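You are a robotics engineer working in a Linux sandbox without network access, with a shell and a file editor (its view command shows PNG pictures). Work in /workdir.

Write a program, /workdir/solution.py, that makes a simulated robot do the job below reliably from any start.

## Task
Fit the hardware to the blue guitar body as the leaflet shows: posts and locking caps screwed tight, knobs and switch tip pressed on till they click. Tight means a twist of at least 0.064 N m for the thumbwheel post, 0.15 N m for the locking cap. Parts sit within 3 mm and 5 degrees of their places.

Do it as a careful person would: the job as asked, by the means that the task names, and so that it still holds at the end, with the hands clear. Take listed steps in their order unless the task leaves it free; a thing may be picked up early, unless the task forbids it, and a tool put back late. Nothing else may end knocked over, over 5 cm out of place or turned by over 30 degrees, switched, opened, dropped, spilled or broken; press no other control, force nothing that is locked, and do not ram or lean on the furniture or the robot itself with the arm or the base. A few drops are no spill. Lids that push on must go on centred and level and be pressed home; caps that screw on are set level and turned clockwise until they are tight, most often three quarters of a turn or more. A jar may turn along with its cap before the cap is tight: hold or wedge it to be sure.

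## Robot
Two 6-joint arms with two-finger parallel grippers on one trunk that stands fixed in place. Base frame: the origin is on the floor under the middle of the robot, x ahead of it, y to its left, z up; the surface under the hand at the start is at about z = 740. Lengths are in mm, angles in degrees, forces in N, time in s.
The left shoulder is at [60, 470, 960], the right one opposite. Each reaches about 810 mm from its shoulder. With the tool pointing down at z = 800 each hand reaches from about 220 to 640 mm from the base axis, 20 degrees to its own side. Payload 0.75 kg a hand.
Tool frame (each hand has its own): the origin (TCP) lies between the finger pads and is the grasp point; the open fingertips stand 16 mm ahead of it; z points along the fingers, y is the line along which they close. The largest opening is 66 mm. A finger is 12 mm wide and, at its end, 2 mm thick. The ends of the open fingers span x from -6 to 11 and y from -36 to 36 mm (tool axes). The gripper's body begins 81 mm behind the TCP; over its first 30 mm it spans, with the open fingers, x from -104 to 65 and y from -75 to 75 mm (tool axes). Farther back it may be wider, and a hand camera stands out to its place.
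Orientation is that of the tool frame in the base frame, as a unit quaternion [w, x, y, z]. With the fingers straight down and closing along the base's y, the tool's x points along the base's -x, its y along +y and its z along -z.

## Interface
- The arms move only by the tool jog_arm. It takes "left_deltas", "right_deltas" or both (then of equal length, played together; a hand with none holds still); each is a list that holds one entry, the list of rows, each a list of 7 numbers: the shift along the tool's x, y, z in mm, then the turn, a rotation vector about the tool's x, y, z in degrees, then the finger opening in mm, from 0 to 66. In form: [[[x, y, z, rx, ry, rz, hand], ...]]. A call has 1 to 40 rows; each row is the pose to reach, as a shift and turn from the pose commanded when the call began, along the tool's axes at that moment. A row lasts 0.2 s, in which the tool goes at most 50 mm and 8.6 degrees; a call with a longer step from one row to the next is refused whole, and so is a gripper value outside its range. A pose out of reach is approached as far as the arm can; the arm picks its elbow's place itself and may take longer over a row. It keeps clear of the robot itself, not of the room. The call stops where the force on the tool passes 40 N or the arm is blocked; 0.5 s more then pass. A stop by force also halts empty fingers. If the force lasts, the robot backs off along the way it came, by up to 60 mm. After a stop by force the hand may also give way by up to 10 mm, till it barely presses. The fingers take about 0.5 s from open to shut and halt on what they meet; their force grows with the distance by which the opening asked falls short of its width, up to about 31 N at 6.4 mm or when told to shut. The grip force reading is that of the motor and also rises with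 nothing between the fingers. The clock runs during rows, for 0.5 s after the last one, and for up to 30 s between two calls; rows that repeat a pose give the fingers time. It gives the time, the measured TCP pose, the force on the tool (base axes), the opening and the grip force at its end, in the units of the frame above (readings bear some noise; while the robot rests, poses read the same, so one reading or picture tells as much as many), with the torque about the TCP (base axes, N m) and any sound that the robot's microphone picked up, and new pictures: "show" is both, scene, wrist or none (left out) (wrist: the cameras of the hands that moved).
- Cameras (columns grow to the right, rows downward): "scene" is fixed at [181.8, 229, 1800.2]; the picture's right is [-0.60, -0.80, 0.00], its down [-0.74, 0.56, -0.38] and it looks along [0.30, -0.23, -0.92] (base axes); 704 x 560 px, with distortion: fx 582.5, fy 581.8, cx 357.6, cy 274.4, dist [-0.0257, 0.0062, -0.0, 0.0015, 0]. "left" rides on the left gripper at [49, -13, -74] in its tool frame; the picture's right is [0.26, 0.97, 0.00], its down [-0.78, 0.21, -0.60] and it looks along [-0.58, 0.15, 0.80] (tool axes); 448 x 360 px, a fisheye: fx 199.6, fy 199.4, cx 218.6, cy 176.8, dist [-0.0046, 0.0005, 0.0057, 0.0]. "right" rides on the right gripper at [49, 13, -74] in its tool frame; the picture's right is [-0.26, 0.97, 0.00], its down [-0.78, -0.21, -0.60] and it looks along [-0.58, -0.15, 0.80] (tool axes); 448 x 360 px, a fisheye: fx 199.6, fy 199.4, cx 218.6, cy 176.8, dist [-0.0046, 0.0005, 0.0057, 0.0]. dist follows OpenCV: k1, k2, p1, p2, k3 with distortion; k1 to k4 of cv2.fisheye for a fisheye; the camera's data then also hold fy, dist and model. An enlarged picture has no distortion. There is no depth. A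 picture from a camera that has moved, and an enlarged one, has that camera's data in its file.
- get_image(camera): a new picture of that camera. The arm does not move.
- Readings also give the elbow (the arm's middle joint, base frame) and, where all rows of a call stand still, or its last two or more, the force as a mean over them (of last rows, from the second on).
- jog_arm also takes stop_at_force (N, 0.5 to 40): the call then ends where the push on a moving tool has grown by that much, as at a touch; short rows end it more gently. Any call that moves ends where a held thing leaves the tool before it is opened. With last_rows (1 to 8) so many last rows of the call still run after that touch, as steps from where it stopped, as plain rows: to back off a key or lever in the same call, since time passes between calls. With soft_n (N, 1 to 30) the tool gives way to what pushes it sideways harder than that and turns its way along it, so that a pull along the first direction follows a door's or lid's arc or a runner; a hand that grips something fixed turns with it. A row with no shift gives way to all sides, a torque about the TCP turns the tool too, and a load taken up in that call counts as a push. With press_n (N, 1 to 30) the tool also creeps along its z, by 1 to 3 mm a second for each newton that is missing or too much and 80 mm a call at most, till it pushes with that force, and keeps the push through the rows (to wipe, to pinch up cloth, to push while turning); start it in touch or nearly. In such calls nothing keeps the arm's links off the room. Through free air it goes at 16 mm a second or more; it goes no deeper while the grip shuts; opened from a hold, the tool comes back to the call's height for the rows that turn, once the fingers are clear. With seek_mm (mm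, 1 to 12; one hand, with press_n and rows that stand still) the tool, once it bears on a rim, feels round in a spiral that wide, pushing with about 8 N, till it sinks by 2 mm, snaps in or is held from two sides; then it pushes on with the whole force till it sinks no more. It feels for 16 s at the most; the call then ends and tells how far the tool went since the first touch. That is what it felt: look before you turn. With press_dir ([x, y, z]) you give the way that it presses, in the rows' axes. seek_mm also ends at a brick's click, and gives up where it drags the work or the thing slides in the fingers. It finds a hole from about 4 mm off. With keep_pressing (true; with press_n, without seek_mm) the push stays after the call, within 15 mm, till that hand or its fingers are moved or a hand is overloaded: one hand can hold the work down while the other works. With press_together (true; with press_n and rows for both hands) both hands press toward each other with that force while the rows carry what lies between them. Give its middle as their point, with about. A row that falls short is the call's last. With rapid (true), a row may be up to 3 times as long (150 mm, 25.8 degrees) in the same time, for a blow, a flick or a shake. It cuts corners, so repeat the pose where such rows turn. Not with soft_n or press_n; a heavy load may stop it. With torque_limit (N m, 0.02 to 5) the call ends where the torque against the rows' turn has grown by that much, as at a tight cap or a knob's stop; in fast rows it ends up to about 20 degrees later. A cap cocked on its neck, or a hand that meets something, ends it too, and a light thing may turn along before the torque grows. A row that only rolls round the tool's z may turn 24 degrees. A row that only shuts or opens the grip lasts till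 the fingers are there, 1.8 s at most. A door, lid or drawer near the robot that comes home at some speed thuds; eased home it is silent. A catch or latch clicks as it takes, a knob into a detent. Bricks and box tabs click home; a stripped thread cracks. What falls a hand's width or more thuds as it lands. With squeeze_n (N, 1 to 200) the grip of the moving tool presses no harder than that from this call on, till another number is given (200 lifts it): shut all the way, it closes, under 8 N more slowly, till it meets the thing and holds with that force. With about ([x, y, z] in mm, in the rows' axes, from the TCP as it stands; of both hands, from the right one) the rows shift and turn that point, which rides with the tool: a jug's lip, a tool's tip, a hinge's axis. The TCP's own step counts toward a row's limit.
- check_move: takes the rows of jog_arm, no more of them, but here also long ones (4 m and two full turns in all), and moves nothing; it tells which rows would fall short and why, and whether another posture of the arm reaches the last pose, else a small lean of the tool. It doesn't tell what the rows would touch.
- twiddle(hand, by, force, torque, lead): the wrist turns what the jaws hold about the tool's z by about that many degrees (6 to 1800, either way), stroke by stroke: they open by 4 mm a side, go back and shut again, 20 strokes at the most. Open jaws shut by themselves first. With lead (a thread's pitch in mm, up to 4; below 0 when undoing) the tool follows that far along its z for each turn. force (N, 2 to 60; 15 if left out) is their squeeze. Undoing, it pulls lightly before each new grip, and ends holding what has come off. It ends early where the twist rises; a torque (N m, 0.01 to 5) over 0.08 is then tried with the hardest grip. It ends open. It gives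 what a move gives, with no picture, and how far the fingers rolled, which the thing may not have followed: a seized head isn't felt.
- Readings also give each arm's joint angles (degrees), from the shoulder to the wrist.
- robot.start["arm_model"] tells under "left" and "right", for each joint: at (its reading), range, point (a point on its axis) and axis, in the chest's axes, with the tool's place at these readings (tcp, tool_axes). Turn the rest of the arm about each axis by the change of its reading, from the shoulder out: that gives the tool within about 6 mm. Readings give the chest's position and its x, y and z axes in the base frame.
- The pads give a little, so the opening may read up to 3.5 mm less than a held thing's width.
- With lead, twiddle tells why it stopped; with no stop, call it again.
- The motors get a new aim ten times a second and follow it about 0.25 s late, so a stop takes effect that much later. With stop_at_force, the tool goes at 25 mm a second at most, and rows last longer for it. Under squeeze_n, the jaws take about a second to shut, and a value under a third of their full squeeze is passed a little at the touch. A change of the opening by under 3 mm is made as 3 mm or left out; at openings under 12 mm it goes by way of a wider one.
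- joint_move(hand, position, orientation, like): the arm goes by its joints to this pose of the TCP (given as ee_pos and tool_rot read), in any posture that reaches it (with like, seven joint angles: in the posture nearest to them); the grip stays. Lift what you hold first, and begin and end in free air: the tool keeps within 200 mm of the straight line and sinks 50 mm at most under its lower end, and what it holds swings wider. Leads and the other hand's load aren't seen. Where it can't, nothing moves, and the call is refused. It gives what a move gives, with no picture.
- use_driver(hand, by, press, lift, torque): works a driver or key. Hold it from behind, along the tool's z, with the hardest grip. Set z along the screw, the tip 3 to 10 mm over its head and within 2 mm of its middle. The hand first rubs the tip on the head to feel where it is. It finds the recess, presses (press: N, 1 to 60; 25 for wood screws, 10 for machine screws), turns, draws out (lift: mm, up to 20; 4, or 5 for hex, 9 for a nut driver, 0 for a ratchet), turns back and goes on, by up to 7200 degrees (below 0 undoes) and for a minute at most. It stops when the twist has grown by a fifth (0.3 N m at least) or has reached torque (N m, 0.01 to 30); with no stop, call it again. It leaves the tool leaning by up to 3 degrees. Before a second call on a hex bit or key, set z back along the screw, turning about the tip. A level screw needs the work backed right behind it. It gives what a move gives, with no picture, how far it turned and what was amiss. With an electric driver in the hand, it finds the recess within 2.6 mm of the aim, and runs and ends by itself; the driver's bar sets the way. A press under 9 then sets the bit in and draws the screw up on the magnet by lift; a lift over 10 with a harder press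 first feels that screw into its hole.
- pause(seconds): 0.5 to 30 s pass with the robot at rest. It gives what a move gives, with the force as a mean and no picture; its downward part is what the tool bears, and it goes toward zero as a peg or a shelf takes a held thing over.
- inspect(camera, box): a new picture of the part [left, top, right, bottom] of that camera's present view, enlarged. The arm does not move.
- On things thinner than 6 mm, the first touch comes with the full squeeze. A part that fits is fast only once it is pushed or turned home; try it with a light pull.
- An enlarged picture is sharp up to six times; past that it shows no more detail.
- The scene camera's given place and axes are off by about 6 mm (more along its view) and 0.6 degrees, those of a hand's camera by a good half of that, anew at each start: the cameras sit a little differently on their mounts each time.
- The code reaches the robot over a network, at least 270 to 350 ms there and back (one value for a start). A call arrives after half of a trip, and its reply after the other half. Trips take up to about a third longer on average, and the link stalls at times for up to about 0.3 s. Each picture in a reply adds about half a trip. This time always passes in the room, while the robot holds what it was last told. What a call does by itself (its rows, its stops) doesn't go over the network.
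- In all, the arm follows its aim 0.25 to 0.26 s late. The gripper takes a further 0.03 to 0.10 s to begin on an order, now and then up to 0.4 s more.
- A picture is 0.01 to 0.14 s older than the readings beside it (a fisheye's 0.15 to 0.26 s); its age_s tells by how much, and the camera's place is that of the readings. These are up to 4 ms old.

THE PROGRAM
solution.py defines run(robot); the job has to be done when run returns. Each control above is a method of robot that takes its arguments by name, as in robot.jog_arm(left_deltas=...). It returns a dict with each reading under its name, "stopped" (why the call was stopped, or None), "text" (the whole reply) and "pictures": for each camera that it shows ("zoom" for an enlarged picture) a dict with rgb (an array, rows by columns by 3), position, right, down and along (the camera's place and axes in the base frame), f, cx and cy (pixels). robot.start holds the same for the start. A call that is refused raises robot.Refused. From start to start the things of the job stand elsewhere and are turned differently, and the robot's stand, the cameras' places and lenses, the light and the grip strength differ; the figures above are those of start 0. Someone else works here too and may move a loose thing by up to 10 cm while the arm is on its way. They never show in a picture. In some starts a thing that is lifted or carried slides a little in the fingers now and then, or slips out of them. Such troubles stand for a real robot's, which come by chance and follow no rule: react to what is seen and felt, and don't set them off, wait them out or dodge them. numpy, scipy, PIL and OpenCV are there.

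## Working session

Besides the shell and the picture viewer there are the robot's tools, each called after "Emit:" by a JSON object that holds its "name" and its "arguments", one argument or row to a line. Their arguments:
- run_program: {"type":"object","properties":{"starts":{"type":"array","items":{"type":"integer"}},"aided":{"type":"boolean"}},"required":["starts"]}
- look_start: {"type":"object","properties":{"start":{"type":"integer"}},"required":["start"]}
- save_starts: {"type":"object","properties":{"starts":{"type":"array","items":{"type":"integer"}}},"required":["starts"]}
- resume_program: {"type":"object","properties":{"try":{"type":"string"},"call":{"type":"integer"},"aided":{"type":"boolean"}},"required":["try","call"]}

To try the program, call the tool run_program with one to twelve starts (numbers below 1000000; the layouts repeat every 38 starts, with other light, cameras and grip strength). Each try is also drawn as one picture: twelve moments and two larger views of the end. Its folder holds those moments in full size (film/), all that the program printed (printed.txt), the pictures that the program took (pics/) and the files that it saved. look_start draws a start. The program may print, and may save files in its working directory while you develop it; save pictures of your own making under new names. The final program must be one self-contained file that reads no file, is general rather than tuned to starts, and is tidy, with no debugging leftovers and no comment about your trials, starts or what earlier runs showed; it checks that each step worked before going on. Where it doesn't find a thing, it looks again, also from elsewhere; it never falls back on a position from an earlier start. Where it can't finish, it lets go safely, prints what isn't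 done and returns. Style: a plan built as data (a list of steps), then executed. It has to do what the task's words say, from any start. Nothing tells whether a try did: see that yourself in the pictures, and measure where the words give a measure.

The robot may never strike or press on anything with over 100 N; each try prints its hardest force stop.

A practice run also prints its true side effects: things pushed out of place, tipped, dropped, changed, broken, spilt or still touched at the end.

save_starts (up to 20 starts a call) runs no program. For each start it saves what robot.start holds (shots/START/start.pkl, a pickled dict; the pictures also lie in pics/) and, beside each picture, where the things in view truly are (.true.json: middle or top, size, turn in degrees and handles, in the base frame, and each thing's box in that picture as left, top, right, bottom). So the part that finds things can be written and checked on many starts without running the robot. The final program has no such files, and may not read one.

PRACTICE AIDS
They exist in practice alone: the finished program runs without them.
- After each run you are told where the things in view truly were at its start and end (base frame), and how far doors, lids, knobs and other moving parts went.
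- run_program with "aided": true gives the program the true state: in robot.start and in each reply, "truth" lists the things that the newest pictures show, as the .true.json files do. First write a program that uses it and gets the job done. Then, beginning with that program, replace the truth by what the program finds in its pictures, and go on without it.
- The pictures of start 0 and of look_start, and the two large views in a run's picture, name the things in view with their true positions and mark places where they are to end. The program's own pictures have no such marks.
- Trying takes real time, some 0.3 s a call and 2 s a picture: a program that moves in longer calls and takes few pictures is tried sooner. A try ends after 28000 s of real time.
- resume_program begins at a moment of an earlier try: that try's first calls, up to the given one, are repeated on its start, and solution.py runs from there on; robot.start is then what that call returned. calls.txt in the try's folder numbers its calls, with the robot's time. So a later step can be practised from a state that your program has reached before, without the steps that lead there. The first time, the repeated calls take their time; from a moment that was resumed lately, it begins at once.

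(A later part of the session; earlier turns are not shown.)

Emit:
{"name": "run_program", "arguments": {
  "starts": [0,1,16,10,6,5,18,12,7,2,11,4],
  "aided": true
}}

```text
start 0: the program ran to its end; ended at 730 s after 359 calls; force stops 0; side effects: none; picture: runs/009_start0/film.png
truly, at the start (base frame, mm): black humbucker pickup middle [640.0, 252.0, 758.0], turned -79.0 degrees; pickup ring middle [423.0, 391.0, 752.0], turned 22.0 degrees; cream humbucker pickup middle [637.0, 371.0, 753.0], turned 5.0 degrees; pickup ring middle [402.0, 255.0, 752.0], turned 150.0 degrees; guitar bridge middle [526.0, -266.0, 755.0], turned 77.0 degrees; brass saddle middle [282.0, 307.0, 756.0], turned 144.0 degrees; brass saddle middle [358.0, 346.0, 756.0], turned 12.0 degrees; brass saddle middle [487.0, 353.0, 756.0], turned -94.0 degrees; brass saddle middle [511.0, 242.0, 756.0], turned -165.0 degrees; brass saddle middle [565.0, 346.0, 756.0], turned -38.0 degrees; brass saddle middle [489.0, 276.0, 756.0], turned 59.0 degrees; tailpiece middle [537.0, -325.0, 755.0], turned -70.0 degrees; thumbwheel post middle [640.0, -327.0, 751.0], turned -69.0 degrees; locking cap middle [610.0, -375.0, 755.0], turned 99.0 degrees; thumbwheel post middle [317.0, -303.0, 760.0], turned 66.0 degrees; locking cap middle [513.0, -434.0, 755.0], turned 47.0 degrees
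truly, at the end (base frame, mm): black humbucker pickup middle [641.0, 252.0, 758.0], turned -79.0 degrees; pickup ring middle [423.0, 391.0, 752.0], turned 22.0 degrees; cream humbucker pickup middle [637.0, 371.0, 753.0], turned 5.0 degrees; pickup ring middle [402.0, 255.0, 752.0], turned 150.0 degrees; guitar bridge middle [526.0, -266.0, 755.0], turned 77.0 degrees; brass saddle middle [282.0, 307.0, 756.0], turned 144.0 degrees; brass saddle middle [358.0, 346.0, 756.0], turned 12.0 degrees; brass saddle middle [487.0, 353.0, 756.0], turned -94.0 degrees; brass saddle middle [511.0, 242.0, 756.0], turned -165.0 degrees; brass saddle middle [565.0, 346.0, 756.0], turned -38.0 degrees; brass saddle middle [489.0, 276.0, 756.0], turned 59.0 degrees; tailpiece middle [537.0, -325.0, 755.0], turned -70.0 degrees; thumbwheel post middle [485.0, 38.0, 797.0], turned 62.0 degrees; locking cap middle [610.0, -375.0, 755.0], turned 99.0 degrees; thumbwheel post middle [318.0, -302.0, 760.0], turned 53.0 degrees; locking cap middle [513.0, -434.0, 755.0], turned 47.0 degrees
thumbwheel post at -43, 44: it is not where it was
thumbwheel post at -43, 44: it is not where it was
raise Trouble(f'no {kind.name} is to be seen')
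<run_path>.Trouble: no thumbwheel post is to be seen

start 1: the program ran to its end; ended at 218 s after 83 calls; force stops 0; side effects: none; picture: runs/009_start1/film.png
truly, at the start (base frame, mm): black humbucker pickup middle [686.0, 362.0, 759.0], turned 101.0 degrees; pickup ring middle [673.0, 255.0, 751.0], turned 82.0 degrees; cream humbucker pickup middle [532.0, 272.0, 762.0], turned 50.0 degrees; pickup ring middle [441.0, 283.0, 752.0], turned -171.0 degrees; guitar bridge middle [636.0, -276.0, 755.0], turned -126.0 degrees; brass saddle middle [349.0, 397.0, 756.0], turned 102.0 degrees; brass saddle middle [555.0, 341.0, 756.0], turned -138.0 degrees; brass saddle middle [333.0, 260.0, 756.0], turned 95.0 degrees; brass saddle middle [613.0, 332.0, 756.0], turned -94.0 degrees; brass saddle middle [391.0, 292.0, 756.0], turned 125.0 degrees; brass saddle middle [380.0, 395.0, 756.0], turned -168.0 degrees; tailpiece middle [612.0, -364.0, 755.0], turned 119.0 degrees; thumbwheel post middle [496.0, -355.0, 760.0], turned 52.0 degrees; locking cap middle [385.0, -269.0, 755.0], turned -153.0 degrees; thumbwheel post middle [517.0, -281.0, 760.0], turned -17.0 degrees; locking cap middle [414.0, -433.0, 755.0], turned -66.0 degrees
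truly, at the end (base frame, mm): black humbucker pickup middle [686.0, 362.0, 759.0], turned 101.0 degrees; pickup ring middle [673.0, 255.0, 751.0], turned 82.0 degrees; cream humbucker pickup middle [532.0, 272.0, 762.0], turned 50.0 degrees; pickup ring middle [441.0, 283.0, 752.0], turned -171.0 degrees; guitar bridge middle [636.0, -276.0, 755.0], turned -126.0 degrees; brass saddle middle [349.0, 397.0, 756.0], turned 102.0 degrees; brass saddle middle [555.0, 341.0, 756.0], turned -138.0 degrees; brass saddle middle [333.0, 260.0, 756.0], turned 95.0 degrees; brass saddle middle [613.0, 332.0, 756.0], turned -94.0 degrees; brass saddle middle [391.0, 292.0, 756.0], turned 125.0 degrees; brass saddle middle [380.0, 395.0, 756.0], turned -168.0 degrees; tailpiece middle [612.0, -364.0, 755.0], turned 119.0 degrees; thumbwheel post middle [496.0, -355.0, 760.0], turned 52.0 degrees; locking cap middle [385.0, -269.0, 755.0], turned -153.0 degrees; thumbwheel post middle [517.0, -281.0, 760.0], turned -17.0 degrees; locking cap middle [414.0, -433.0, 755.0], turned -66.0 degrees
thumbwheel post at 43, 44: it is not where it was
thumbwheel post at 43, 44: it lies otherwise than it seemed
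thumbwheel post at 43, 44: it is not where it was
thumbwheel post at 43, 44: it is not where it was
thumbwheel post at 43, 44: it is not where it was
1514, in carry_out
    raise Trouble('it did not work out')
<run_path>.Trouble: it did not work out

start 16: the program ran to its end; ended at 725 s after 345 calls; force stops 0; side effects: none; picture: runs/009_start16/film.png
truly, at the start (base frame, mm): black humbucker pickup middle [637.0, 383.0, 762.0], turned -81.0 degrees; pickup ring middle [472.0, 375.0, 752.0], turned -90.0 degrees; cream humbucker pickup middle [645.0, 266.0, 762.0], turned -167.0 degrees; pickup ring middle [470.0, 309.0, 752.0], turned -99.0 degrees; guitar bridge middle [664.0, -293.0, 755.0], turned 123.0 degrees; brass saddle middle [336.0, 293.0, 756.0], turned -74.0 degrees; brass saddle middle [600.0, 331.0, 756.0], turned 94.0 degrees; brass saddle middle [482.0, 251.0, 756.0], turned -152.0 degrees; brass saddle middle [406.0, 361.0, 756.0], turned 78.0 degrees; brass saddle middle [348.0, 360.0, 756.0], turned 153.0 degrees; brass saddle middle [334.0, 267.0, 756.0], turned -75.0 degrees; tailpiece middle [587.0, -365.0, 755.0], turned -90.0 degrees; thumbwheel post middle [533.0, -318.0, 760.0], turned 28.0 degrees; locking cap middle [444.0, -346.0, 755.0], turned 92.0 degrees; thumbwheel post middle [336.0, -271.0, 760.0], turned 60.0 degrees; locking cap middle [618.0, -413.0, 755.0], turned 49.0 degrees
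truly, at the end (base frame, mm): black humbucker pickup middle [637.0, 383.0, 762.0], turned -81.0 degrees; pickup ring middle [472.0, 375.0, 752.0], turned -90.0 degrees; cream humbucker pickup middle [645.0, 266.0, 762.0], turned -167.0 degrees; pickup ring middle [470.0, 309.0, 752.0], turned -99.0 degrees; guitar bridge middle [665.0, -293.0, 755.0], turned 123.0 degrees; brass saddle middle [336.0, 293.0, 756.0], turned -74.0 degrees; brass saddle middle [600.0, 331.0, 756.0], turned 94.0 degrees; brass saddle middle [482.0, 251.0, 756.0], turned -152.0 degrees; brass saddle middle [406.0, 361.0, 756.0], turned 78.0 degrees; brass saddle middle [348.0, 360.0, 756.0], turned 153.0 degrees; brass saddle middle [334.0, 267.0, 756.0], turned -75.0 degrees; tailpiece middle [587.0, -365.0, 755.0], turned -90.0 degrees; thumbwheel post middle [535.0, 38.0, 798.0], turned 91.0 degrees; locking cap middle [444.0, -346.0, 755.0], turned 92.0 degrees; thumbwheel post middle [337.0, -270.0, 760.0], turned 57.0 degrees; locking cap middle [618.0, -413.0, 755.0], turned 49.0 degrees
thumbwheel post at 43, 44: it is not where it was
raise Trouble(f'no {kind.name} is to be seen')
<run_path>.Trouble: no thumbwheel post is to be seen

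start 10: the program ran to its end; ended at 767 s after 357 calls; force stops 0; side effects: none; picture: runs/009_start10/film.png
truly, at the start (base frame, mm): black humbucker pickup middle [607.0, 286.0, 762.0], turned 175.0 degrees; pickup ring middle [472.0, 325.0, 752.0], turned -90.0 degrees; cream humbucker pickup middle [690.0, 212.0, 759.0], turned 135.0 degrees; pickup ring middle [498.0, 229.0, 752.0], turned -157.0 degrees; guitar bridge middle [308.0, -377.0, 750.0], turned -175.0 degrees; brass saddle middle [422.0, 187.0, 756.0], turned -10.0 degrees; brass saddle middle [536.0, 301.0, 756.0], turned 172.0 degrees; brass saddle middle [409.0, 335.0, 756.0], turned -86.0 degrees; brass saddle middle [335.0, 323.0, 756.0], turned -66.0 degrees; brass saddle middle [564.0, 269.0, 756.0], turned 3.0 degrees; brass saddle middle [559.0, 227.0, 756.0], turned -115.0 degrees; tailpiece middle [587.0, -415.0, 755.0], turned -90.0 degrees; thumbwheel post middle [609.0, -342.0, 760.0], turned 46.0 degrees; locking cap middle [650.0, -303.0, 755.0], turned -15.0 degrees; thumbwheel post middle [500.0, -363.0, 759.0], turned 24.0 degrees; locking cap middle [528.0, -501.0, 746.0], turned 81.0 degrees
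truly, at the end (base frame, mm): black humbucker pickup middle [607.0, 286.0, 762.0], turned 175.0 degrees; pickup ring middle [472.0, 325.0, 752.0], turned -90.0 degrees; cream humbucker pickup middle [690.0, 212.0, 758.0], turned 136.0 degrees; pickup ring middle [498.0, 229.0, 752.0], turned -157.0 degrees; guitar bridge middle [311.0, -377.0, 746.0], turned -177.0 degrees; brass saddle middle [422.0, 187.0, 756.0], turned -10.0 degrees; brass saddle middle [536.0, 301.0, 756.0], turned 172.0 degrees; brass saddle middle [409.0, 335.0, 756.0], turned -86.0 degrees; brass saddle middle [335.0, 323.0, 756.0], turned -66.0 degrees; brass saddle middle [564.0, 269.0, 756.0], turned 3.0 degrees; brass saddle middle [559.0, 227.0, 756.0], turned -115.0 degrees; tailpiece middle [587.0, -415.0, 755.0], turned -90.0 degrees; thumbwheel post middle [535.0, -13.0, 797.0], turned 17.0 degrees; locking cap middle [650.0, -303.0, 755.0], turned -15.0 degrees; thumbwheel post middle [414.0, -280.0, 759.0], turned -46.0 degrees; locking cap middle [528.0, -501.0, 746.0], turned 81.0 degrees
thumbwheel post at -43, 44: it is not where it was
thumbwheel post at -43, 44: it is not where it was
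raise Trouble(f'no {kind.name} is to be seen')
<run_path>.Trouble: no thumbwheel post is to be seen

start 6: the program ran to its end; ended at 226 s after 90 calls; force stops 0; side effects: none; picture: runs/009_start6/film.png
truly, at the start (base frame, mm): black humbucker pickup middle [616.0, 250.0, 762.0], turned -128.0 degrees; pickup ring middle [509.0, 247.0, 752.0], turned -46.0 degrees; cream humbucker pickup middle [620.0, 110.0, 762.0], turned -93.0 degrees; pickup ring middle [519.0, 104.0, 752.0], turned -94.0 degrees; guitar bridge middle [593.0, -491.0, 755.0], turned 38.0 degrees; brass saddle middle [703.0, 177.0, 756.0], turned -179.0 degrees; brass saddle middle [576.0, 192.0, 756.0], turned -47.0 degrees; brass saddle middle [417.0, 179.0, 756.0], turned -90.0 degrees; brass saddle middle [450.0, 156.0, 756.0], turned -166.0 degrees; brass saddle middle [704.0, 229.0, 756.0], turned 80.0 degrees; brass saddle middle [509.0, 167.0, 756.0], turned 21.0 degrees; tailpiece middle [697.0, -507.0, 755.0], turned 135.0 degrees; thumbwheel post middle [423.0, -470.0, 760.0], turned 31.0 degrees; locking cap middle [706.0, -431.0, 755.0], turned 166.0 degrees; thumbwheel post middle [418.0, -518.0, 760.0], turned 65.0 degrees; locking cap middle [502.0, -573.0, 755.0], turned -145.0 degrees
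truly, at the end (base frame, mm): black humbucker pickup middle [616.0, 250.0, 762.0], turned -128.0 degrees; pickup ring middle [509.0, 247.0, 752.0], turned -46.0 degrees; cream humbucker pickup middle [620.0, 110.0, 762.0], turned -93.0 degrees; pickup ring middle [519.0, 104.0, 752.0], turned -94.0 degrees; guitar bridge middle [593.0, -491.0, 755.0], turned 38.0 degrees; brass saddle middle [703.0, 177.0, 756.0], turned -179.0 degrees; brass saddle middle [576.0, 192.0, 756.0], turned -47.0 degrees; brass saddle middle [417.0, 179.0, 756.0], turned -90.0 degrees; brass saddle middle [450.0, 156.0, 756.0], turned -166.0 degrees; brass saddle middle [704.0, 229.0, 756.0], turned 80.0 degrees; brass saddle middle [509.0, 167.0, 756.0], turned 21.0 degrees; tailpiece middle [697.0, -507.0, 755.0], turned 135.0 degrees; thumbwheel post middle [464.0, -378.0, 759.0], turned -135.0 degrees; thumbwheel post middle [420.0, -517.0, 760.0], turned 45.0 degrees; locking cap middle [502.0, -573.0, 755.0], turned -145.0 degrees; black control knob middle [377.0, -459.0, 757.0], turned -16.0 degrees
thumbwheel post at 43, 44: it is not where it was
thumbwheel post at 43, 44: it is not where it was
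thumbwheel post at 43, 44: it is not where it was
thumbwheel post at 43, 44: it is not where it was
1514, in carry_out
    raise Trouble('it did not work out')
<run_path>.Trouble: it did not work out

start 5: the program ran to its end; ended at 774 s after 355 calls; force stops 0; side effects: none; picture: runs/009_start5/film.png
truly, at the start (base frame, mm): black humbucker pickup middle [644.0, 370.0, 762.0], turned -84.0 degrees; pickup ring middle [483.0, 393.0, 752.0], turned 168.0 degrees; cream humbucker pickup middle [689.0, 267.0, 758.0], turned -141.0 degrees; pickup ring middle [472.0, 280.0, 752.0], turned -90.0 degrees; guitar bridge middle [569.0, -246.0, 755.0], turned 86.0 degrees; brass saddle middle [597.0, 323.0, 756.0], turned -177.0 degrees; brass saddle middle [629.0, 316.0, 756.0], turned 43.0 degrees; brass saddle middle [334.0, 393.0, 756.0], turned 92.0 degrees; brass saddle middle [476.0, 325.0, 756.0], turned -18.0 degrees; brass saddle middle [572.0, 329.0, 756.0], turned 53.0 degrees; brass saddle middle [342.0, 369.0, 756.0], turned 49.0 degrees; tailpiece middle [610.0, -376.0, 755.0], turned 141.0 degrees; thumbwheel post middle [415.0, -266.0, 760.0], turned -45.0 degrees; locking cap middle [676.0, -219.0, 746.0], turned 121.0 degrees; thumbwheel post middle [512.0, -352.0, 760.0], turned 30.0 degrees; locking cap middle [462.0, -382.0, 755.0], turned -156.0 degrees
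truly, at the end (base frame, mm): black humbucker pickup middle [644.0, 371.0, 762.0], turned -84.0 degrees; pickup ring middle [483.0, 394.0, 752.0], turned 168.0 degrees; cream humbucker pickup middle [689.0, 267.0, 758.0], turned -142.0 degrees; pickup ring middle [472.0, 281.0, 752.0], turned -90.0 degrees; guitar bridge middle [569.0, -245.0, 755.0], turned 86.0 degrees; brass saddle middle [597.0, 324.0, 756.0], turned -177.0 degrees; brass saddle middle [629.0, 317.0, 756.0], turned 43.0 degrees; brass saddle middle [334.0, 393.0, 756.0], turned 92.0 degrees; brass saddle middle [476.0, 326.0, 756.0], turned -18.0 degrees; brass saddle middle [572.0, 330.0, 756.0], turned 53.0 degrees; brass saddle middle [342.0, 369.0, 756.0], turned 49.0 degrees; tailpiece middle [493.0, 87.0, 801.0], turned -90.0 degrees; thumbwheel post middle [417.0, -266.0, 760.0], turned -17.0 degrees; locking cap middle [536.0, 87.0, 814.0], turned -52.0 degrees; thumbwheel post middle [514.0, -351.0, 760.0], turned 15.0 degrees; locking cap middle [450.0, 87.0, 814.0], turned -99.0 degrees

start 18: the program ran to its end; ended at 890 s after 434 calls; force stops 0; side effects: none; picture: runs/009_start18/film.png
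truly, at the start (base frame, mm): black humbucker pickup middle [627.0, 312.0, 759.0], turned -162.0 degrees; pickup ring middle [444.0, 396.0, 752.0], turned 16.0 degrees; cream humbucker pickup middle [525.0, 240.0, 762.0], turned 97.0 degrees; pickup ring middle [390.0, 260.0, 752.0], turned -180.0 degrees; guitar bridge middle [581.0, -265.0, 755.0], turned 70.0 degrees; brass saddle middle [291.0, 326.0, 756.0], turned 161.0 degrees; brass saddle middle [522.0, 322.0, 756.0], turned 119.0 degrees; brass saddle middle [371.0, 380.0, 756.0], turned 61.0 degrees; brass saddle middle [290.0, 237.0, 756.0], turned 3.0 degrees; brass saddle middle [339.0, 246.0, 756.0], turned 80.0 degrees; brass saddle middle [607.0, 381.0, 756.0], turned 3.0 degrees; tailpiece middle [607.0, -357.0, 755.0], turned -165.0 degrees; thumbwheel post middle [510.0, -353.0, 760.0], turned 100.0 degrees; locking cap middle [279.0, -336.0, 755.0], turned -79.0 degrees; thumbwheel post middle [448.0, -310.0, 760.0], turned -122.0 degrees; locking cap middle [300.0, -420.0, 755.0], turned -62.0 degrees
truly, at the end (base frame, mm): black humbucker pickup middle [629.0, 312.0, 759.0], turned -164.0 degrees; pickup ring middle [444.0, 396.0, 752.0], turned 16.0 degrees; cream humbucker pickup middle [525.0, 240.0, 762.0], turned 97.0 degrees; pickup ring middle [390.0, 260.0, 752.0], turned -180.0 degrees; brass saddle middle [291.0, 326.0, 756.0], turned 161.0 degrees; brass saddle middle [522.0, 322.0, 756.0], turned 119.0 degrees; brass saddle middle [371.0, 380.0, 756.0], turned 61.0 degrees; brass saddle middle [290.0, 237.0, 756.0], turned 3.0 degrees; brass saddle middle [339.0, 246.0, 756.0], turned 80.0 degrees; brass saddle middle [607.0, 381.0, 756.0], turned 3.0 degrees; tailpiece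 middle [442.0, 87.0, 801.0], turned 90.0 degrees; thumbwheel post middle [509.0, -352.0, 760.0], turned 130.0 degrees; locking cap middle [485.0, 86.0, 814.0], turned -71.0 degrees; thumbwheel post middle [446.0, -310.0, 760.0], turned -180.0 degrees; locking cap middle [399.0, 86.0, 814.0], turned -111.0 degrees; black control knob middle [382.0, -345.0, 757.0], turned -149.0 degrees

start 12: the program ran to its end; ended at 150 s after 56 calls; force stops 0; side effects: none; picture: runs/009_start12/film.png
truly, at the start (base frame, mm): black humbucker pickup middle [611.0, 361.0, 762.0], turned 3.0 degrees; pickup ring middle [512.0, 357.0, 752.0], turned 90.0 degrees; cream humbucker pickup middle [716.0, 245.0, 762.0], turned -107.0 degrees; pickup ring middle [587.0, 243.0, 752.0], turned -72.0 degrees; guitar bridge middle [739.0, -306.0, 751.0], turned -150.0 degrees; brass saddle middle [459.0, 308.0, 756.0], turned 26.0 degrees; brass saddle middle [440.0, 259.0, 756.0], turned 38.0 degrees; brass saddle middle [540.0, 399.0, 756.0], turned 50.0 degrees; brass saddle middle [499.0, 232.0, 756.0], turned -118.0 degrees; brass saddle middle [723.0, 338.0, 747.0], turned 83.0 degrees; brass saddle middle [573.0, 317.0, 756.0], turned -170.0 degrees; tailpiece middle [637.0, -365.0, 755.0], turned -90.0 degrees; thumbwheel post middle [383.0, -379.0, 760.0], turned 75.0 degrees; locking cap middle [511.0, -280.0, 755.0], turned -99.0 degrees; thumbwheel post middle [549.0, -322.0, 760.0], turned -12.0 degrees; locking cap middle [589.0, -398.0, 755.0], turned -2.0 degrees
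truly, at the end (base frame, mm): black humbucker pickup middle [611.0, 361.0, 762.0], turned 3.0 degrees; pickup ring middle [512.0, 357.0, 752.0], turned 90.0 degrees; cream humbucker pickup middle [716.0, 245.0, 762.0], turned -107.0 degrees; pickup ring middle [587.0, 243.0, 752.0], turned -72.0 degrees; guitar bridge middle [739.0, -306.0, 751.0], turned -150.0 degrees; brass saddle middle [459.0, 308.0, 756.0], turned 26.0 degrees; brass saddle middle [440.0, 259.0, 756.0], turned 38.0 degrees; brass saddle middle [540.0, 399.0, 756.0], turned 50.0 degrees; brass saddle middle [499.0, 232.0, 756.0], turned -118.0 degrees; brass saddle middle [723.0, 338.0, 747.0], turned 83.0 degrees; brass saddle middle [573.0, 317.0, 756.0], turned -170.0 degrees; tailpiece middle [637.0, -365.0, 755.0], turned -90.0 degrees; thumbwheel post middle [383.0, -379.0, 760.0], turned 75.0 degrees; locking cap middle [511.0, -280.0, 755.0], turned -99.0 degrees; thumbwheel post middle [549.0, -322.0, 760.0], turned -12.0 degrees; locking cap middle [589.0, -398.0, 755.0], turned -2.0 degrees
tailpiece at 0, 92: no grasp takes the tailpiece to its place
tailpiece at 0, 92: no grasp takes the tailpiece to its place
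tailpiece at 0, 92: no grasp takes the tailpiece to its place
tailpiece at 0, 92: no grasp takes the tailpiece to its place
tailpiece at 0, 92: no grasp takes the tailpiece to its place
1514, in carry_out
    raise Trouble('it did not work out')
<run_path>.Trouble: it did not work out

start 7: the program ran to its end; ended at 394 s after 198 calls; force stops 1, the hardest at 40 N; side effects: none; picture: runs/009_start7/film.png
truly, at the start (base frame, mm): black humbucker pickup middle [597.0, 375.0, 762.0], turned -90.0 degrees; pickup ring middle [472.0, 375.0, 752.0], turned -90.0 degrees; cream humbucker pickup middle [661.0, 270.0, 762.0], turned -152.0 degrees; pickup ring middle [450.0, 276.0, 752.0], turned 19.0 degrees; guitar bridge middle [676.0, -276.0, 753.0], turned 47.0 degrees; brass saddle middle [688.0, 341.0, 747.0], turned -4.0 degrees; brass saddle middle [519.0, 232.0, 756.0], turned -115.0 degrees; brass saddle middle [547.0, 319.0, 756.0], turned 160.0 degrees; brass saddle middle [521.0, 323.0, 756.0], turned -85.0 degrees; brass saddle middle [408.0, 348.0, 756.0], turned -62.0 degrees; brass saddle middle [337.0, 265.0, 756.0], turned -31.0 degrees; tailpiece middle [515.0, -348.0, 755.0], turned 7.0 degrees; thumbwheel post middle [355.0, -366.0, 760.0], turned -34.0 degrees; locking cap middle [555.0, -257.0, 755.0], turned -47.0 degrees; thumbwheel post middle [578.0, -319.0, 760.0], turned -27.0 degrees; locking cap middle [618.0, -422.0, 755.0], turned 127.0 degrees
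truly, at the end (base frame, mm): black humbucker pickup middle [597.0, 375.0, 762.0], turned -90.0 degrees; pickup ring middle [472.0, 375.0, 752.0], turned -90.0 degrees; cream humbucker pickup middle [661.0, 270.0, 762.0], turned -152.0 degrees; pickup ring middle [450.0, 276.0, 752.0], turned 19.0 degrees; guitar bridge middle [676.0, -276.0, 753.0], turned 48.0 degrees; brass saddle middle [688.0, 341.0, 747.0], turned -4.0 degrees; brass saddle middle [519.0, 232.0, 756.0], turned -115.0 degrees; brass saddle middle [547.0, 319.0, 756.0], turned 160.0 degrees; brass saddle middle [521.0, 323.0, 756.0], turned -85.0 degrees; brass saddle middle [408.0, 348.0, 756.0], turned -62.0 degrees; brass saddle middle [337.0, 265.0, 756.0], turned -30.0 degrees; tailpiece middle [515.0, -348.0, 755.0], turned 7.0 degrees; thumbwheel post middle [357.0, -367.0, 760.0], turned -10.0 degrees; locking cap middle [555.0, -257.0, 755.0], turned -47.0 degrees; thumbwheel post middle [580.0, -319.0, 760.0], turned -6.0 degrees; locking cap middle [618.0, -422.0, 755.0], turned 127.0 degrees
knob at -92, 128: it is not where it was
knob at -92, 128: it is not where it was
knob at -92, 128: it is not where it was
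knob at -92, 128: it lies otherwise than it seemed
knob at -92, 128: it is not where it was
1514, in carry_out
    raise Trouble('it did not work out')
<run_path>.Trouble: it did not work out

start 2: the program ran to its end; ended at 417 s after 209 calls; force stops 3, the hardest at 55 N; side effects: none; picture: runs/009_start2/film.png
truly, at the start (base frame, mm): black humbucker pickup middle [646.0, 274.0, 762.0], turned -5.0 degrees; pickup ring middle [411.0, 288.0, 752.0], turned 23.0 degrees; cream humbucker pickup middle [566.0, 159.0, 762.0], turned 14.0 degrees; pickup ring middle [472.0, 180.0, 752.0], turned -90.0 degrees; guitar bridge middle [587.0, -375.0, 755.0], turned -90.0 degrees; brass saddle middle [409.0, 187.0, 756.0], turned 155.0 degrees; brass saddle middle [630.0, 207.0, 756.0], turned 55.0 degrees; brass saddle middle [539.0, 257.0, 756.0], turned -150.0 degrees; brass saddle middle [499.0, 220.0, 756.0], turned 76.0 degrees; brass saddle middle [579.0, 219.0, 756.0], turned 149.0 degrees; brass saddle middle [654.0, 192.0, 756.0], turned 139.0 degrees; tailpiece middle [587.0, -465.0, 755.0], turned -90.0 degrees; thumbwheel post middle [677.0, -433.0, 750.0], turned 142.0 degrees; locking cap middle [550.0, -416.0, 755.0], turned -92.0 degrees; thumbwheel post middle [459.0, -458.0, 760.0], turned 32.0 degrees; locking cap middle [597.0, -549.0, 750.0], turned -142.0 degrees
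truly, at the end (base frame, mm): black humbucker pickup middle [646.0, 274.0, 762.0], turned -5.0 degrees; pickup ring middle [411.0, 288.0, 752.0], turned 23.0 degrees; cream humbucker pickup middle [566.0, 159.0, 762.0], turned 14.0 degrees; pickup ring middle [472.0, 180.0, 752.0], turned -90.0 degrees; guitar bridge middle [587.0, -375.0, 755.0], turned -90.0 degrees; brass saddle middle [409.0, 187.0, 756.0], turned 155.0 degrees; brass saddle middle [630.0, 207.0, 756.0], turned 55.0 degrees; brass saddle middle [539.0, 257.0, 756.0], turned -150.0 degrees; brass saddle middle [499.0, 220.0, 756.0], turned 76.0 degrees; brass saddle middle [579.0, 219.0, 756.0], turned 149.0 degrees; brass saddle middle [654.0, 192.0, 756.0], turned 139.0 degrees; tailpiece middle [587.0, -465.0, 755.0], turned -90.0 degrees; thumbwheel post middle [677.0, -433.0, 750.0], turned 142.0 degrees; locking cap middle [553.0, -415.0, 755.0], turned -95.0 degrees; thumbwheel post middle [458.0, -456.0, 760.0], turned 117.0 degrees; locking cap middle [597.0, -549.0, 750.0], turned -142.0 degrees
knob at -108, 72: it is not where it was

start 11: the program ran to its end; ended at 413 s after 193 calls; force stops 0; side effects: none; picture: runs/009_start11/film.png
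truly, at the start (base frame, mm): black humbucker pickup middle [681.0, 399.0, 759.0], turned -119.0 degrees; pickup ring middle [436.0, 397.0, 752.0], turned 47.0 degrees; cream humbucker pickup middle [613.0, 306.0, 762.0], turned -65.0 degrees; pickup ring middle [452.0, 256.0, 752.0], turned -8.0 degrees; guitar bridge middle [587.0, -275.0, 755.0], turned -90.0 degrees; brass saddle middle [529.0, 323.0, 756.0], turned -172.0 degrees; brass saddle middle [338.0, 392.0, 756.0], turned 92.0 degrees; brass saddle middle [381.0, 281.0, 756.0], turned 27.0 degrees; brass saddle middle [499.0, 238.0, 756.0], turned -18.0 degrees; brass saddle middle [404.0, 313.0, 756.0], turned -66.0 degrees; brass saddle middle [345.0, 285.0, 756.0], turned -81.0 degrees; tailpiece middle [329.0, -356.0, 755.0], turned -16.0 degrees; thumbwheel post middle [689.0, -253.0, 751.0], turned -86.0 degrees; locking cap middle [702.0, -378.0, 746.0], turned -80.0 degrees; thumbwheel post middle [476.0, -369.0, 760.0], turned -19.0 degrees; locking cap middle [542.0, -470.0, 746.0], turned 42.0 degrees
truly, at the end (base frame, mm): black humbucker pickup middle [493.0, -7.0, 790.0], turned -90.0 degrees; pickup ring middle [492.0, -94.0, 796.0], turned 90.0 degrees; cream humbucker pickup middle [491.0, -94.0, 790.0], turned 90.0 degrees; pickup ring middle [493.0, -7.0, 796.0], turned 90.0 degrees; guitar bridge middle [587.0, -275.0, 755.0], turned -90.0 degrees; brass saddle middle [529.0, 323.0, 756.0], turned -172.0 degrees; brass saddle middle [338.0, 392.0, 756.0], turned 92.0 degrees; brass saddle middle [381.0, 281.0, 756.0], turned 27.0 degrees; brass saddle middle [499.0, 238.0, 756.0], turned -18.0 degrees; brass saddle middle [404.0, 313.0, 756.0], turned -66.0 degrees; brass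 saddle middle [345.0, 285.0, 756.0], turned -81.0 degrees; thumbwheel post middle [689.0, -253.0, 751.0], turned -86.0 degrees; locking cap middle [702.0, -378.0, 746.0], turned -80.0 degrees; thumbwheel post middle [478.0, -368.0, 760.0], turned 17.0 degrees; locking cap middle [542.0, -470.0, 746.0], turned 42.0 degrees; black control knob middle [579.0, -331.0, 757.0], turned 42.0 degrees

start 4: the program ran to its end; ended at 351 s after 161 calls; force stops 0; side effects: none; picture: runs/009_start4/film.png
truly, at the start (base frame, mm): black humbucker pickup middle [618.0, 381.0, 762.0], turned -29.0 degrees; pickup ring middle [740.0, 350.0, 749.0], turned -97.0 degrees; cream humbucker pickup middle [686.0, 268.0, 762.0], turned -164.0 degrees; pickup ring middle [546.0, 259.0, 752.0], turned -128.0 degrees; guitar bridge middle [673.0, -276.0, 755.0], turned 80.0 degrees; brass saddle middle [443.0, 269.0, 756.0], turned 18.0 degrees; brass saddle middle [396.0, 254.0, 756.0], turned -100.0 degrees; brass saddle middle [499.0, 364.0, 756.0], turned 48.0 degrees; brass saddle middle [390.0, 303.0, 756.0], turned -168.0 degrees; brass saddle middle [674.0, 353.0, 756.0], turned 103.0 degrees; brass saddle middle [460.0, 389.0, 756.0], turned -66.0 degrees; tailpiece middle [690.0, -379.0, 755.0], turned 22.0 degrees; thumbwheel post middle [623.0, -370.0, 760.0], turned 96.0 degrees; locking cap middle [722.0, -224.0, 750.0], turned 18.0 degrees; thumbwheel post middle [440.0, -284.0, 760.0], turned 94.0 degrees; locking cap middle [358.0, -399.0, 750.0], turned 88.0 degrees
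truly, at the end (base frame, mm): black humbucker pickup middle [573.0, 346.0, 762.0], turned -34.0 degrees; pickup ring middle [740.0, 350.0, 749.0], turned -97.0 degrees; cream humbucker pickup middle [686.0, 268.0, 762.0], turned -164.0 degrees; pickup ring middle [546.0, 259.0, 752.0], turned -128.0 degrees; guitar bridge middle [673.0, -276.0, 755.0], turned 80.0 degrees; brass saddle middle [443.0, 269.0, 756.0], turned 18.0 degrees; brass saddle middle [396.0, 254.0, 756.0], turned -100.0 degrees; brass saddle middle [499.0, 364.0, 756.0], turned 48.0 degrees; brass saddle middle [390.0, 303.0, 756.0], turned -168.0 degrees; brass saddle middle [674.0, 353.0, 756.0], turned 103.0 degrees; brass saddle middle [460.0, 389.0, 756.0], turned -66.0 degrees; tailpiece middle [690.0, -379.0, 755.0], turned 22.0 degrees; thumbwheel post middle [623.0, -368.0, 760.0], turned 88.0 degrees; locking cap middle [722.0, -224.0, 750.0], turned 18.0 degrees; thumbwheel post middle [440.0, -282.0, 760.0], turned 87.0 degrees; locking cap middle [358.0, -399.0, 750.0], turned 88.0 degrees
black pickup at 0, 0: it is not where it was
   raise Trouble(f'no {kind.name} is to be seen')
<run_path>.Trouble: no black pickup is to be seen
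```

```bash
cd /workdir; ls -la runs/009_start0 | head -20; cut -c1-230 runs/009_start0/dev.txt | grep -v "^ " | head -120
```

```text
total 10060
drwxr-xr-x  4 agent agent    4096 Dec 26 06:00 .
drwxr-xr-x 37 agent agent    4096 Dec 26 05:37 ..
-rw-r--r--  1 agent agent    7047 Jan  1  1970 calls.txt
-rw-r--r--  1 agent agent    9399 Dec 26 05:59 dev.txt
drwxr-xr-x  2 agent agent    4096 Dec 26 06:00 film
-rw-r--r--  1 agent agent 1281131 Jan  1  1970 film.png
-rw-r--r--  1 agent agent   12464 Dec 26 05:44 fits.pkl
drwxr-xr-x  2 agent agent   12288 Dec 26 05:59 pics
-rw-r--r--  1 agent agent     203 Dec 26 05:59 printed.txt
-rw-r--r--  1 agent agent  104291 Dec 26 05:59 seen.pkl
-rw-r--r--  1 agent agent   97709 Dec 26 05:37 solution.py
-rw-r--r--  1 agent agent 8743688 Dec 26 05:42 state_61_4.pkl
[13 46] calibrated right 8 [ 44.28 -64.22  -1.98   0.02  -0.28   0.02   0.17  -1.15   2.33  -0.     0.02  -0.03  -0.29  -0.09   0.    -0.05  -1.49  -1.82   0.16  -0.02  -0.14] tint -0.35
[23 88] calibrated left 7 [ 46.64 -61.88  -1.84   1.24   0.06  -0.45  -3.61   0.48   0.65   0.     0.    -0.02  -0.16  -0.1   -0.    -2.51  -1.33  -2.46   0.04  -0.06  -0.47] tint -0.38
[23 88] leaflet [237. -36.] 3.0 0.82
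[25 94]   found pickup ring [-39.7 261.6 -40.3] t0 h60 sc0.69
[25 94]   found pickup ring [-18.9 398.  -40.5] t0 h112 sc0.64
[26 94]   found saddle [-160.2  313.3  -37. ] t0 h55 sc0.71
[27 94]   found saddle [-83.9 353.  -37.1] t0 h102 sc0.72
[30 100]   found saddle [ 70.  248.6 -37. ] t0 h104 sc0.76
[30 100]   found saddle [ 47.8 282.7 -37.1] t0 h150 sc0.76
[31 100]   found saddle [ 45.5 360.2 -37.1] t0 h-4 sc0.77
[32 100]   found saddle [124.2 353.6 -37. ] t0 h52 sc0.77
[34 107]   found black pickup [200.5 258.3 -35.9] t6 h13 sc0.75
[34 107]   found cream pickup [196.8 379.1 -39.7] t0 h95 sc0.74
[38 116]   found knob [ -70.2 -274.   -36.2] t0 h2 sc0.72
[38 116]   found switch tip [-110.1 -232.7  -39.1] t86 h-169 sc0.69
[41 116]   found knob [-185.5 -318.6  -40.6] t88 h176 sc0.63
[45 128]   found bridge [  84.8 -259.3  -37.8] t0 h167 sc0.76
[45 128]   found tailpiece [  90.4 -322.   -37.6] t0 h23 sc0.50
[48 128]   found locking cap [ 169.8 -368.   -38.1] t0 h-1 sc0.75
[52 128]   found knob [ 109.4 -375.2  -36. ] t0 h-3 sc0.73
[59 143]   found thumbwheel post [ 198.9 -319.6  -41.9] t89 h111 sc0.49
[61 143]   found locking cap [  71.7 -427.6  -39.1] t0 h-0 sc0.67
[61 143] cpu 31.974855164999997 ['bla', 'bri', 'cre', 'kno', 'kno', 'kno', 'loc', 'loc', 'pic', 'pic', 'sad', 'sad', 'sad', 'sad', 'sad', 'sad', 'swi', 'tai', 'thu'] 19
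[61 143] STEP thumbwheel post at 43, 44
[61 143] squeeze [12, 1300]
[61 143] plan thumbwheel post [ 198.9 -319.6  -41.9] t89 h111 sc0.49 right via thumbwheel post [   6.  -382.   -33.4] t47 h180 sc0.49 lean 21 -21 tips [-4.62  0.   10.69] open 40.0
[63 154]   again thumbwheel post [ 199.2 -320.5  -42.5] t90 h111 sc0.41 [ 0.33 -0.92 -0.57]
[65 159]   settle [-0.01 -0.07  0.53] -> [-0.01 -0.07  0.53] [ 0.08 -0.02  0.01] 0 calls
[68 162]   measure [-0.61 -2.54  0.    1.49 -0.69  9.32] sc 0.28 y 0.13 w 20.8
[71 171]   sink 4.3 [  16.29 -381.22  -40.82] -> [  14.32 -381.35  -44.81] F [-2.9, -0.5, -0.6]
[74 174]   let go []
[75 174]   again thumbwheel post [   4.2 -380.5  -33.5] t47 h173 sc0.56 [-0.29  0.77  1.93]
[75 174] plan thumbwheel post [   4.2 -380.5  -33.5] t47 h173 sc0.56 right final lean 9 -38 tips [-2.5   0.   12.63] open 28.0
[77 179]   again thumbwheel post [   4.7 -380.7  -34.5] t48 h174 sc0.68 [ 0.52 -0.17 -0.93]
[83 190]   settle [-0.47  0.28 -0.91] -> [-0.2  -0.35 -1.4 ] [-0.07  0.16  0.15] 4 calls
[86 193]   measure [-2.41 -0.69  1.11 -1.26 -0.56  1.82] sc 0.44 y -0.16 w 20.4
[88 199]   measure [ 1.99  0.04 -2.24  0.91  1.87  0.11] sc 0.44 y 0.07 w 20.4
[90 199]   sight [ 0.3   0.4  -0.97  0.21  0.03  0.23] sc 0.93 seen 32
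[93 206]   settle [-0.02 -1.25  0.68] -> [ 0.18  0.26 -0.06] [0.24 0.   0.23] 2 calls
[94 208]   sink 6.4 [43.89 45.11  1.62] -> [42.5  44.66 -2.29] F [-2.3, -1.6, 0.7]
[95 210]   lowered [44.03 45.74 -2.08] F [-2.4, -3.6, 4.0]
[96 210]   measure_in_touch [ 0.24  0.26 -1.21 -0.54 -1.42  0.18] sc 0.51 y 0.25 w 20.4
[97 212]   sink -2.5 [44.03 45.69 -2.  ] -> [44.15 45.95 -1.36] F [-0.5, 0.2, 0.0]
[101 219]   settle [ 0.49  0.61 -1.92] -> [-0.   -0.38 -0.42] [-1.03  0.94  0.15] 4 calls
[102 220]   sink 6.1 [43.62 44.38  1.26] -> [42.92 44.61 -1.08] F [1.2, 0.4, -0.1]
[103 220]   measure_in_touch [ 0.13  0.05 -0.27  0.04 -0.01 -0.05] sc 0.51 y 0.30 w 20.4
[104 223]   sink -2.5 [42.73 44.53 -1.23] -> [43.34 45.45 -0.3 ] F [2.9, 3.5, -0.9]
[108 229]   settle [-0.56  0.73 -1.69] -> [ 0.82 -0.05  0.01] [-0.95  0.87  0.07] 4 calls
[109 231]   sink 6.5 [44.74 44.61  1.69] -> [43.48 44.19 -0.59] F [-1.8, -2.8, -0.6]
[110 231]   measure_in_touch [-0.08  0.02  0.14  0.37 -0.   -0.63] sc 0.51 y 0.29 w 20.4
[111 233]   sink -2.5 [43.39 44.17 -0.58] -> [43.91 45.03  0.66] F [-0.5, 0.9, -1.4]
[115 240]   settle [ 0.31 -0.31 -1.19] -> [-0.27  0.63 -0.11] [ 0.22 -0.03  0.45] 4 calls
[116 242]   sink 6.4 [43.35 45.98  1.57] -> [43.67 43.82 -1.71] F [-1.1, -1.6, 0.9]
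[118 246]   lowered [43.75 44.45 -5.18] F [-2.4, -3.1, 6.1]
[118 246]   inserted [ 0.45  0.05  4.78  0.17  0.33 -0.29] z -5.2
[121 249]   let go [([485.0, 38.0, 800.0], 0, -107.0)]
[121 249] stroke right 90 lean 35 tips [43.1  46.64  3.51]
[123 259]   settle [-0.5   0.93  0.62] -> [-0.5   0.93  0.62] [ 0.08 -0.08  0.04] 0 calls
[125 264]   turned lag [ 0.27  1.11 -0.54 -0.34  0.59  0.18] T [0.16, -0.03, 0.1] F [0.6, -2.1, 0.6] w 21.0 [46.36 44.87  4.54] 11.1
[126 264]      [([485.0, 38.0, 800.0], 0, 160.0)]
[133 279]   settle [-0.03  0.62  0.91] -> [0.32 0.35 0.52] [-0.04 -0.02 -0.07] 4 calls
[135 284]   turned lag [ 0.23  1.24 -0.95 -0.08  0.89 -0.33] T [0.19, -0.04, 0.05] F [-0.3, -3.7, -0.9] w 20.8 [46.5  44.8   4.15] 11.0
[136 284]      [([485.0, 38.0, 800.0], 0, 68.0)]
[143 299]   settle [-0.28  0.12  0.81] -> [1.31 0.47 0.93] [ 0.02 -0.21 -0.29] 4 calls
[145 304]   turned lag [ 0.29  1.2  -0.7  -0.17  0.84  0.1 ] T [0.16, -0.11, 0.08] F [0.0, -2.3, 0.0] w 20.8 [47.13 45.14  4.87] 10.7
[146 304]      [([485.0, 38.0, 800.0], 0, -25.0)]
[150 314]   settle [0.76 0.57 1.05] -> [-0.5  -0.13  0.69] [-0.09  0.01  0.41] 1 calls
[152 319]   turned lag [ 0.2   1.12 -0.49 -0.45  0.37  0.07] T [0.12, -0.03, 0.05] F [-3.9, -6.6, 1.4] w 20.8 [45.68 44.99  4.51] 10.9
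[153 319]      [([485.0, 38.0, 799.0], 0, -117.0)]
[157 330]   settle [1.27 0.81 2.15] -> [ 0.29 -0.04  0.52] [-0.03  0.04  0.18] 1 calls
[159 336]   turned lag [ 0.18  1.07 -0.54 -0.11  0.52 -0.23] T [0.11, -0.02, 0.06] F [-3.9, -6.1, 1.6] w 20.8 [46.23 44.89  4.13] 10.3
[160 336]      [([485.0, 38.0, 799.0], 0, 153.0)]
[166 349]   settle [0.65 0.19 0.74] -> [-0.41 -0.37  0.69] [-0.26  0.14 -0.03] 3 calls
[168 355]   turned lag [ 0.22  1.42 -1.16 -0.26  0.98  0.05] T [0.14, 0.04, 0.05] F [-2.2, -4.2, 2.7] w 20.8 [45.68 45.04  4.44] 10.9
[169 355]      [([485.0, 38.0, 799.0], 0, 64.0)]
[172 363]   settle [-0.47  0.83  0.63] -> [-0.47  0.83  0.63] [ 0.27  0.14 -0.03] 0 calls
[174 369]   turned lag [ 0.28  0.86 -0.02 -0.37  0.3   0.39] T [0.22, -0.05, 0.07] F [-1.9, -5.0, 1.8] w 20.8 [47.09 45.04  4.33] 11.0
[175 369]      [([485.0, 38.0, 799.0], 0, -27.0)]
[180 381]   settle [-0.34  0.22  0.72] -> [0.43 0.16 0.64] [ 0.09 -0.08  0.07] 2 calls
[182 387]   turned lag [ 0.26  0.86  0.07 -0.65  0.05  0.52] T [0.11, -0.12, 0.07] F [-4.3, -5.9, 2.1] w 20.8 [46.37 44.86  4.3 ] 11.0
[183 387]      [([485.0, 38.0, 799.0], 0, -117.0)]
[186 395]   settle [-0.2   0.57  0.62] -> [-0.2   0.57  0.62] [-0.01  0.1  -0.11] 0 calls
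[188 401]   turned lag [ 0.21  1.23 -0.77 -0.15  0.75 -0.08] T [0.2, -0.05, 0.06] F [-1.5, -2.5, 2.4] w 20.8 [46.43 45.04  4.65] 9.7
[189 401]      [([485.0, 38.0, 798.0], 0, 153.0)]
[194 413]   settle [0.87 0.44 0.85] -> [0.56 0.51 0.64] [0.22 0.16 0.06] 2 calls
[196 419]   turned lag [ 0.34  0.93 -0.11 -0.62  0.37  0.8 ] T [0.1, 0.01, 0.04] F [-3.7, -7.1, 3.4] w 20.8 [46.84 45.17  4.23] 10.8
[197 419]      [([485.0, 38.0, 798.0], 0, 62.0)]
[204 434]   settle [0.85 0.17 0.76] -> [1.13 0.04 0.56] [ 0.4  -0.21 -0.05] 4 calls
[206 440]   turned lag [ 0.31  1.33 -0.91 -0.33  0.85  0.52] T [0.08, -0.03, 0.05] F [-1.5, -4.8, 2.7] w 20.8 [46.15 44.92  4.33] 11.3
[207 440]      [([485.0, 38.0, 798.0], 0, -27.0)]
[214 455]   settle [-0.59  0.28  0.82] -> [0.02 0.16 0.71] [-0.06 -0.12 -0.5 ] 4 calls
[216 461]   turned lag [ 0.23  1.49 -1.31 -0.04  1.09  0.32] T [0.13, -0.07, 0.07] F [-1.1, -3.9, 2.6] w 20.8 [45.9  44.92  4.36] 10.6
[217 461]      [([485.0, 38.0, 798.0], 0, -116.0)]
[221 472]   settle [ 0.54 -0.27  0.84] -> [1.06 0.2  0.68] [ 0.65  0.16 -0.05] 1 calls
[223 477]   turned lag [ 0.26  1.09 -0.49 -0.06  0.63  0.14] T [0.17, -0.12, 0.04] F [-1.4, -4.5, 1.4] w 20.8 [47.01 45.18  4.57] 10.7
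[224 477]      [([485.0, 38.0, 798.0], 0, 153.0)]
[228 488]   settle [1.15 0.06 0.66] -> [1.04 0.07 0.66] [0.44 0.08 0.03] 1 calls
[230 493]   turned lag [ 0.22  1.31 -1.03  0.11  1.03 -0.16] T [0.14, -0.04, 0.08] F [-2.3, -3.7, 3.1] w 20.8 [46.75 45.14  4.48] 10.8
[231 493]      [([485.0, 38.0, 797.0], 0, 62.0)]
[236 502]   let go [([485.0, 38.0, 797.0], 0, 62.0)]
[236 502] STEP thumbwheel post at -43, 44
[236 502] squeeze [12, 1300]
[262 547]   found thumbwheel post [-122.1 -295.5  -32.7] t89 h-37 sc0.60
[264 547] plan thumbwheel post [-122.1 -295.5  -32.7] t89 h-37 sc0.60 right final lean 52 -38 tips [-2.5   0.   12.63] open 28.0
[266 555]   again None 
[272 561]   found thumbwheel post [-122.8 -295.9  -33. ] t90 h-36 sc0.47
[273 561] plan thumbwheel post [-122.8 -295.9  -33. ] t90 h-36 sc0.47 right final lean 52 -38 tips [-2.5   0.   12.63] open 28.0
[275 573]   again None 
[359 730] Traceback (most recent call last):
<run_path>.Trouble: no thumbwheel post is to be seen

[359 730] cpu 96.560975032
```

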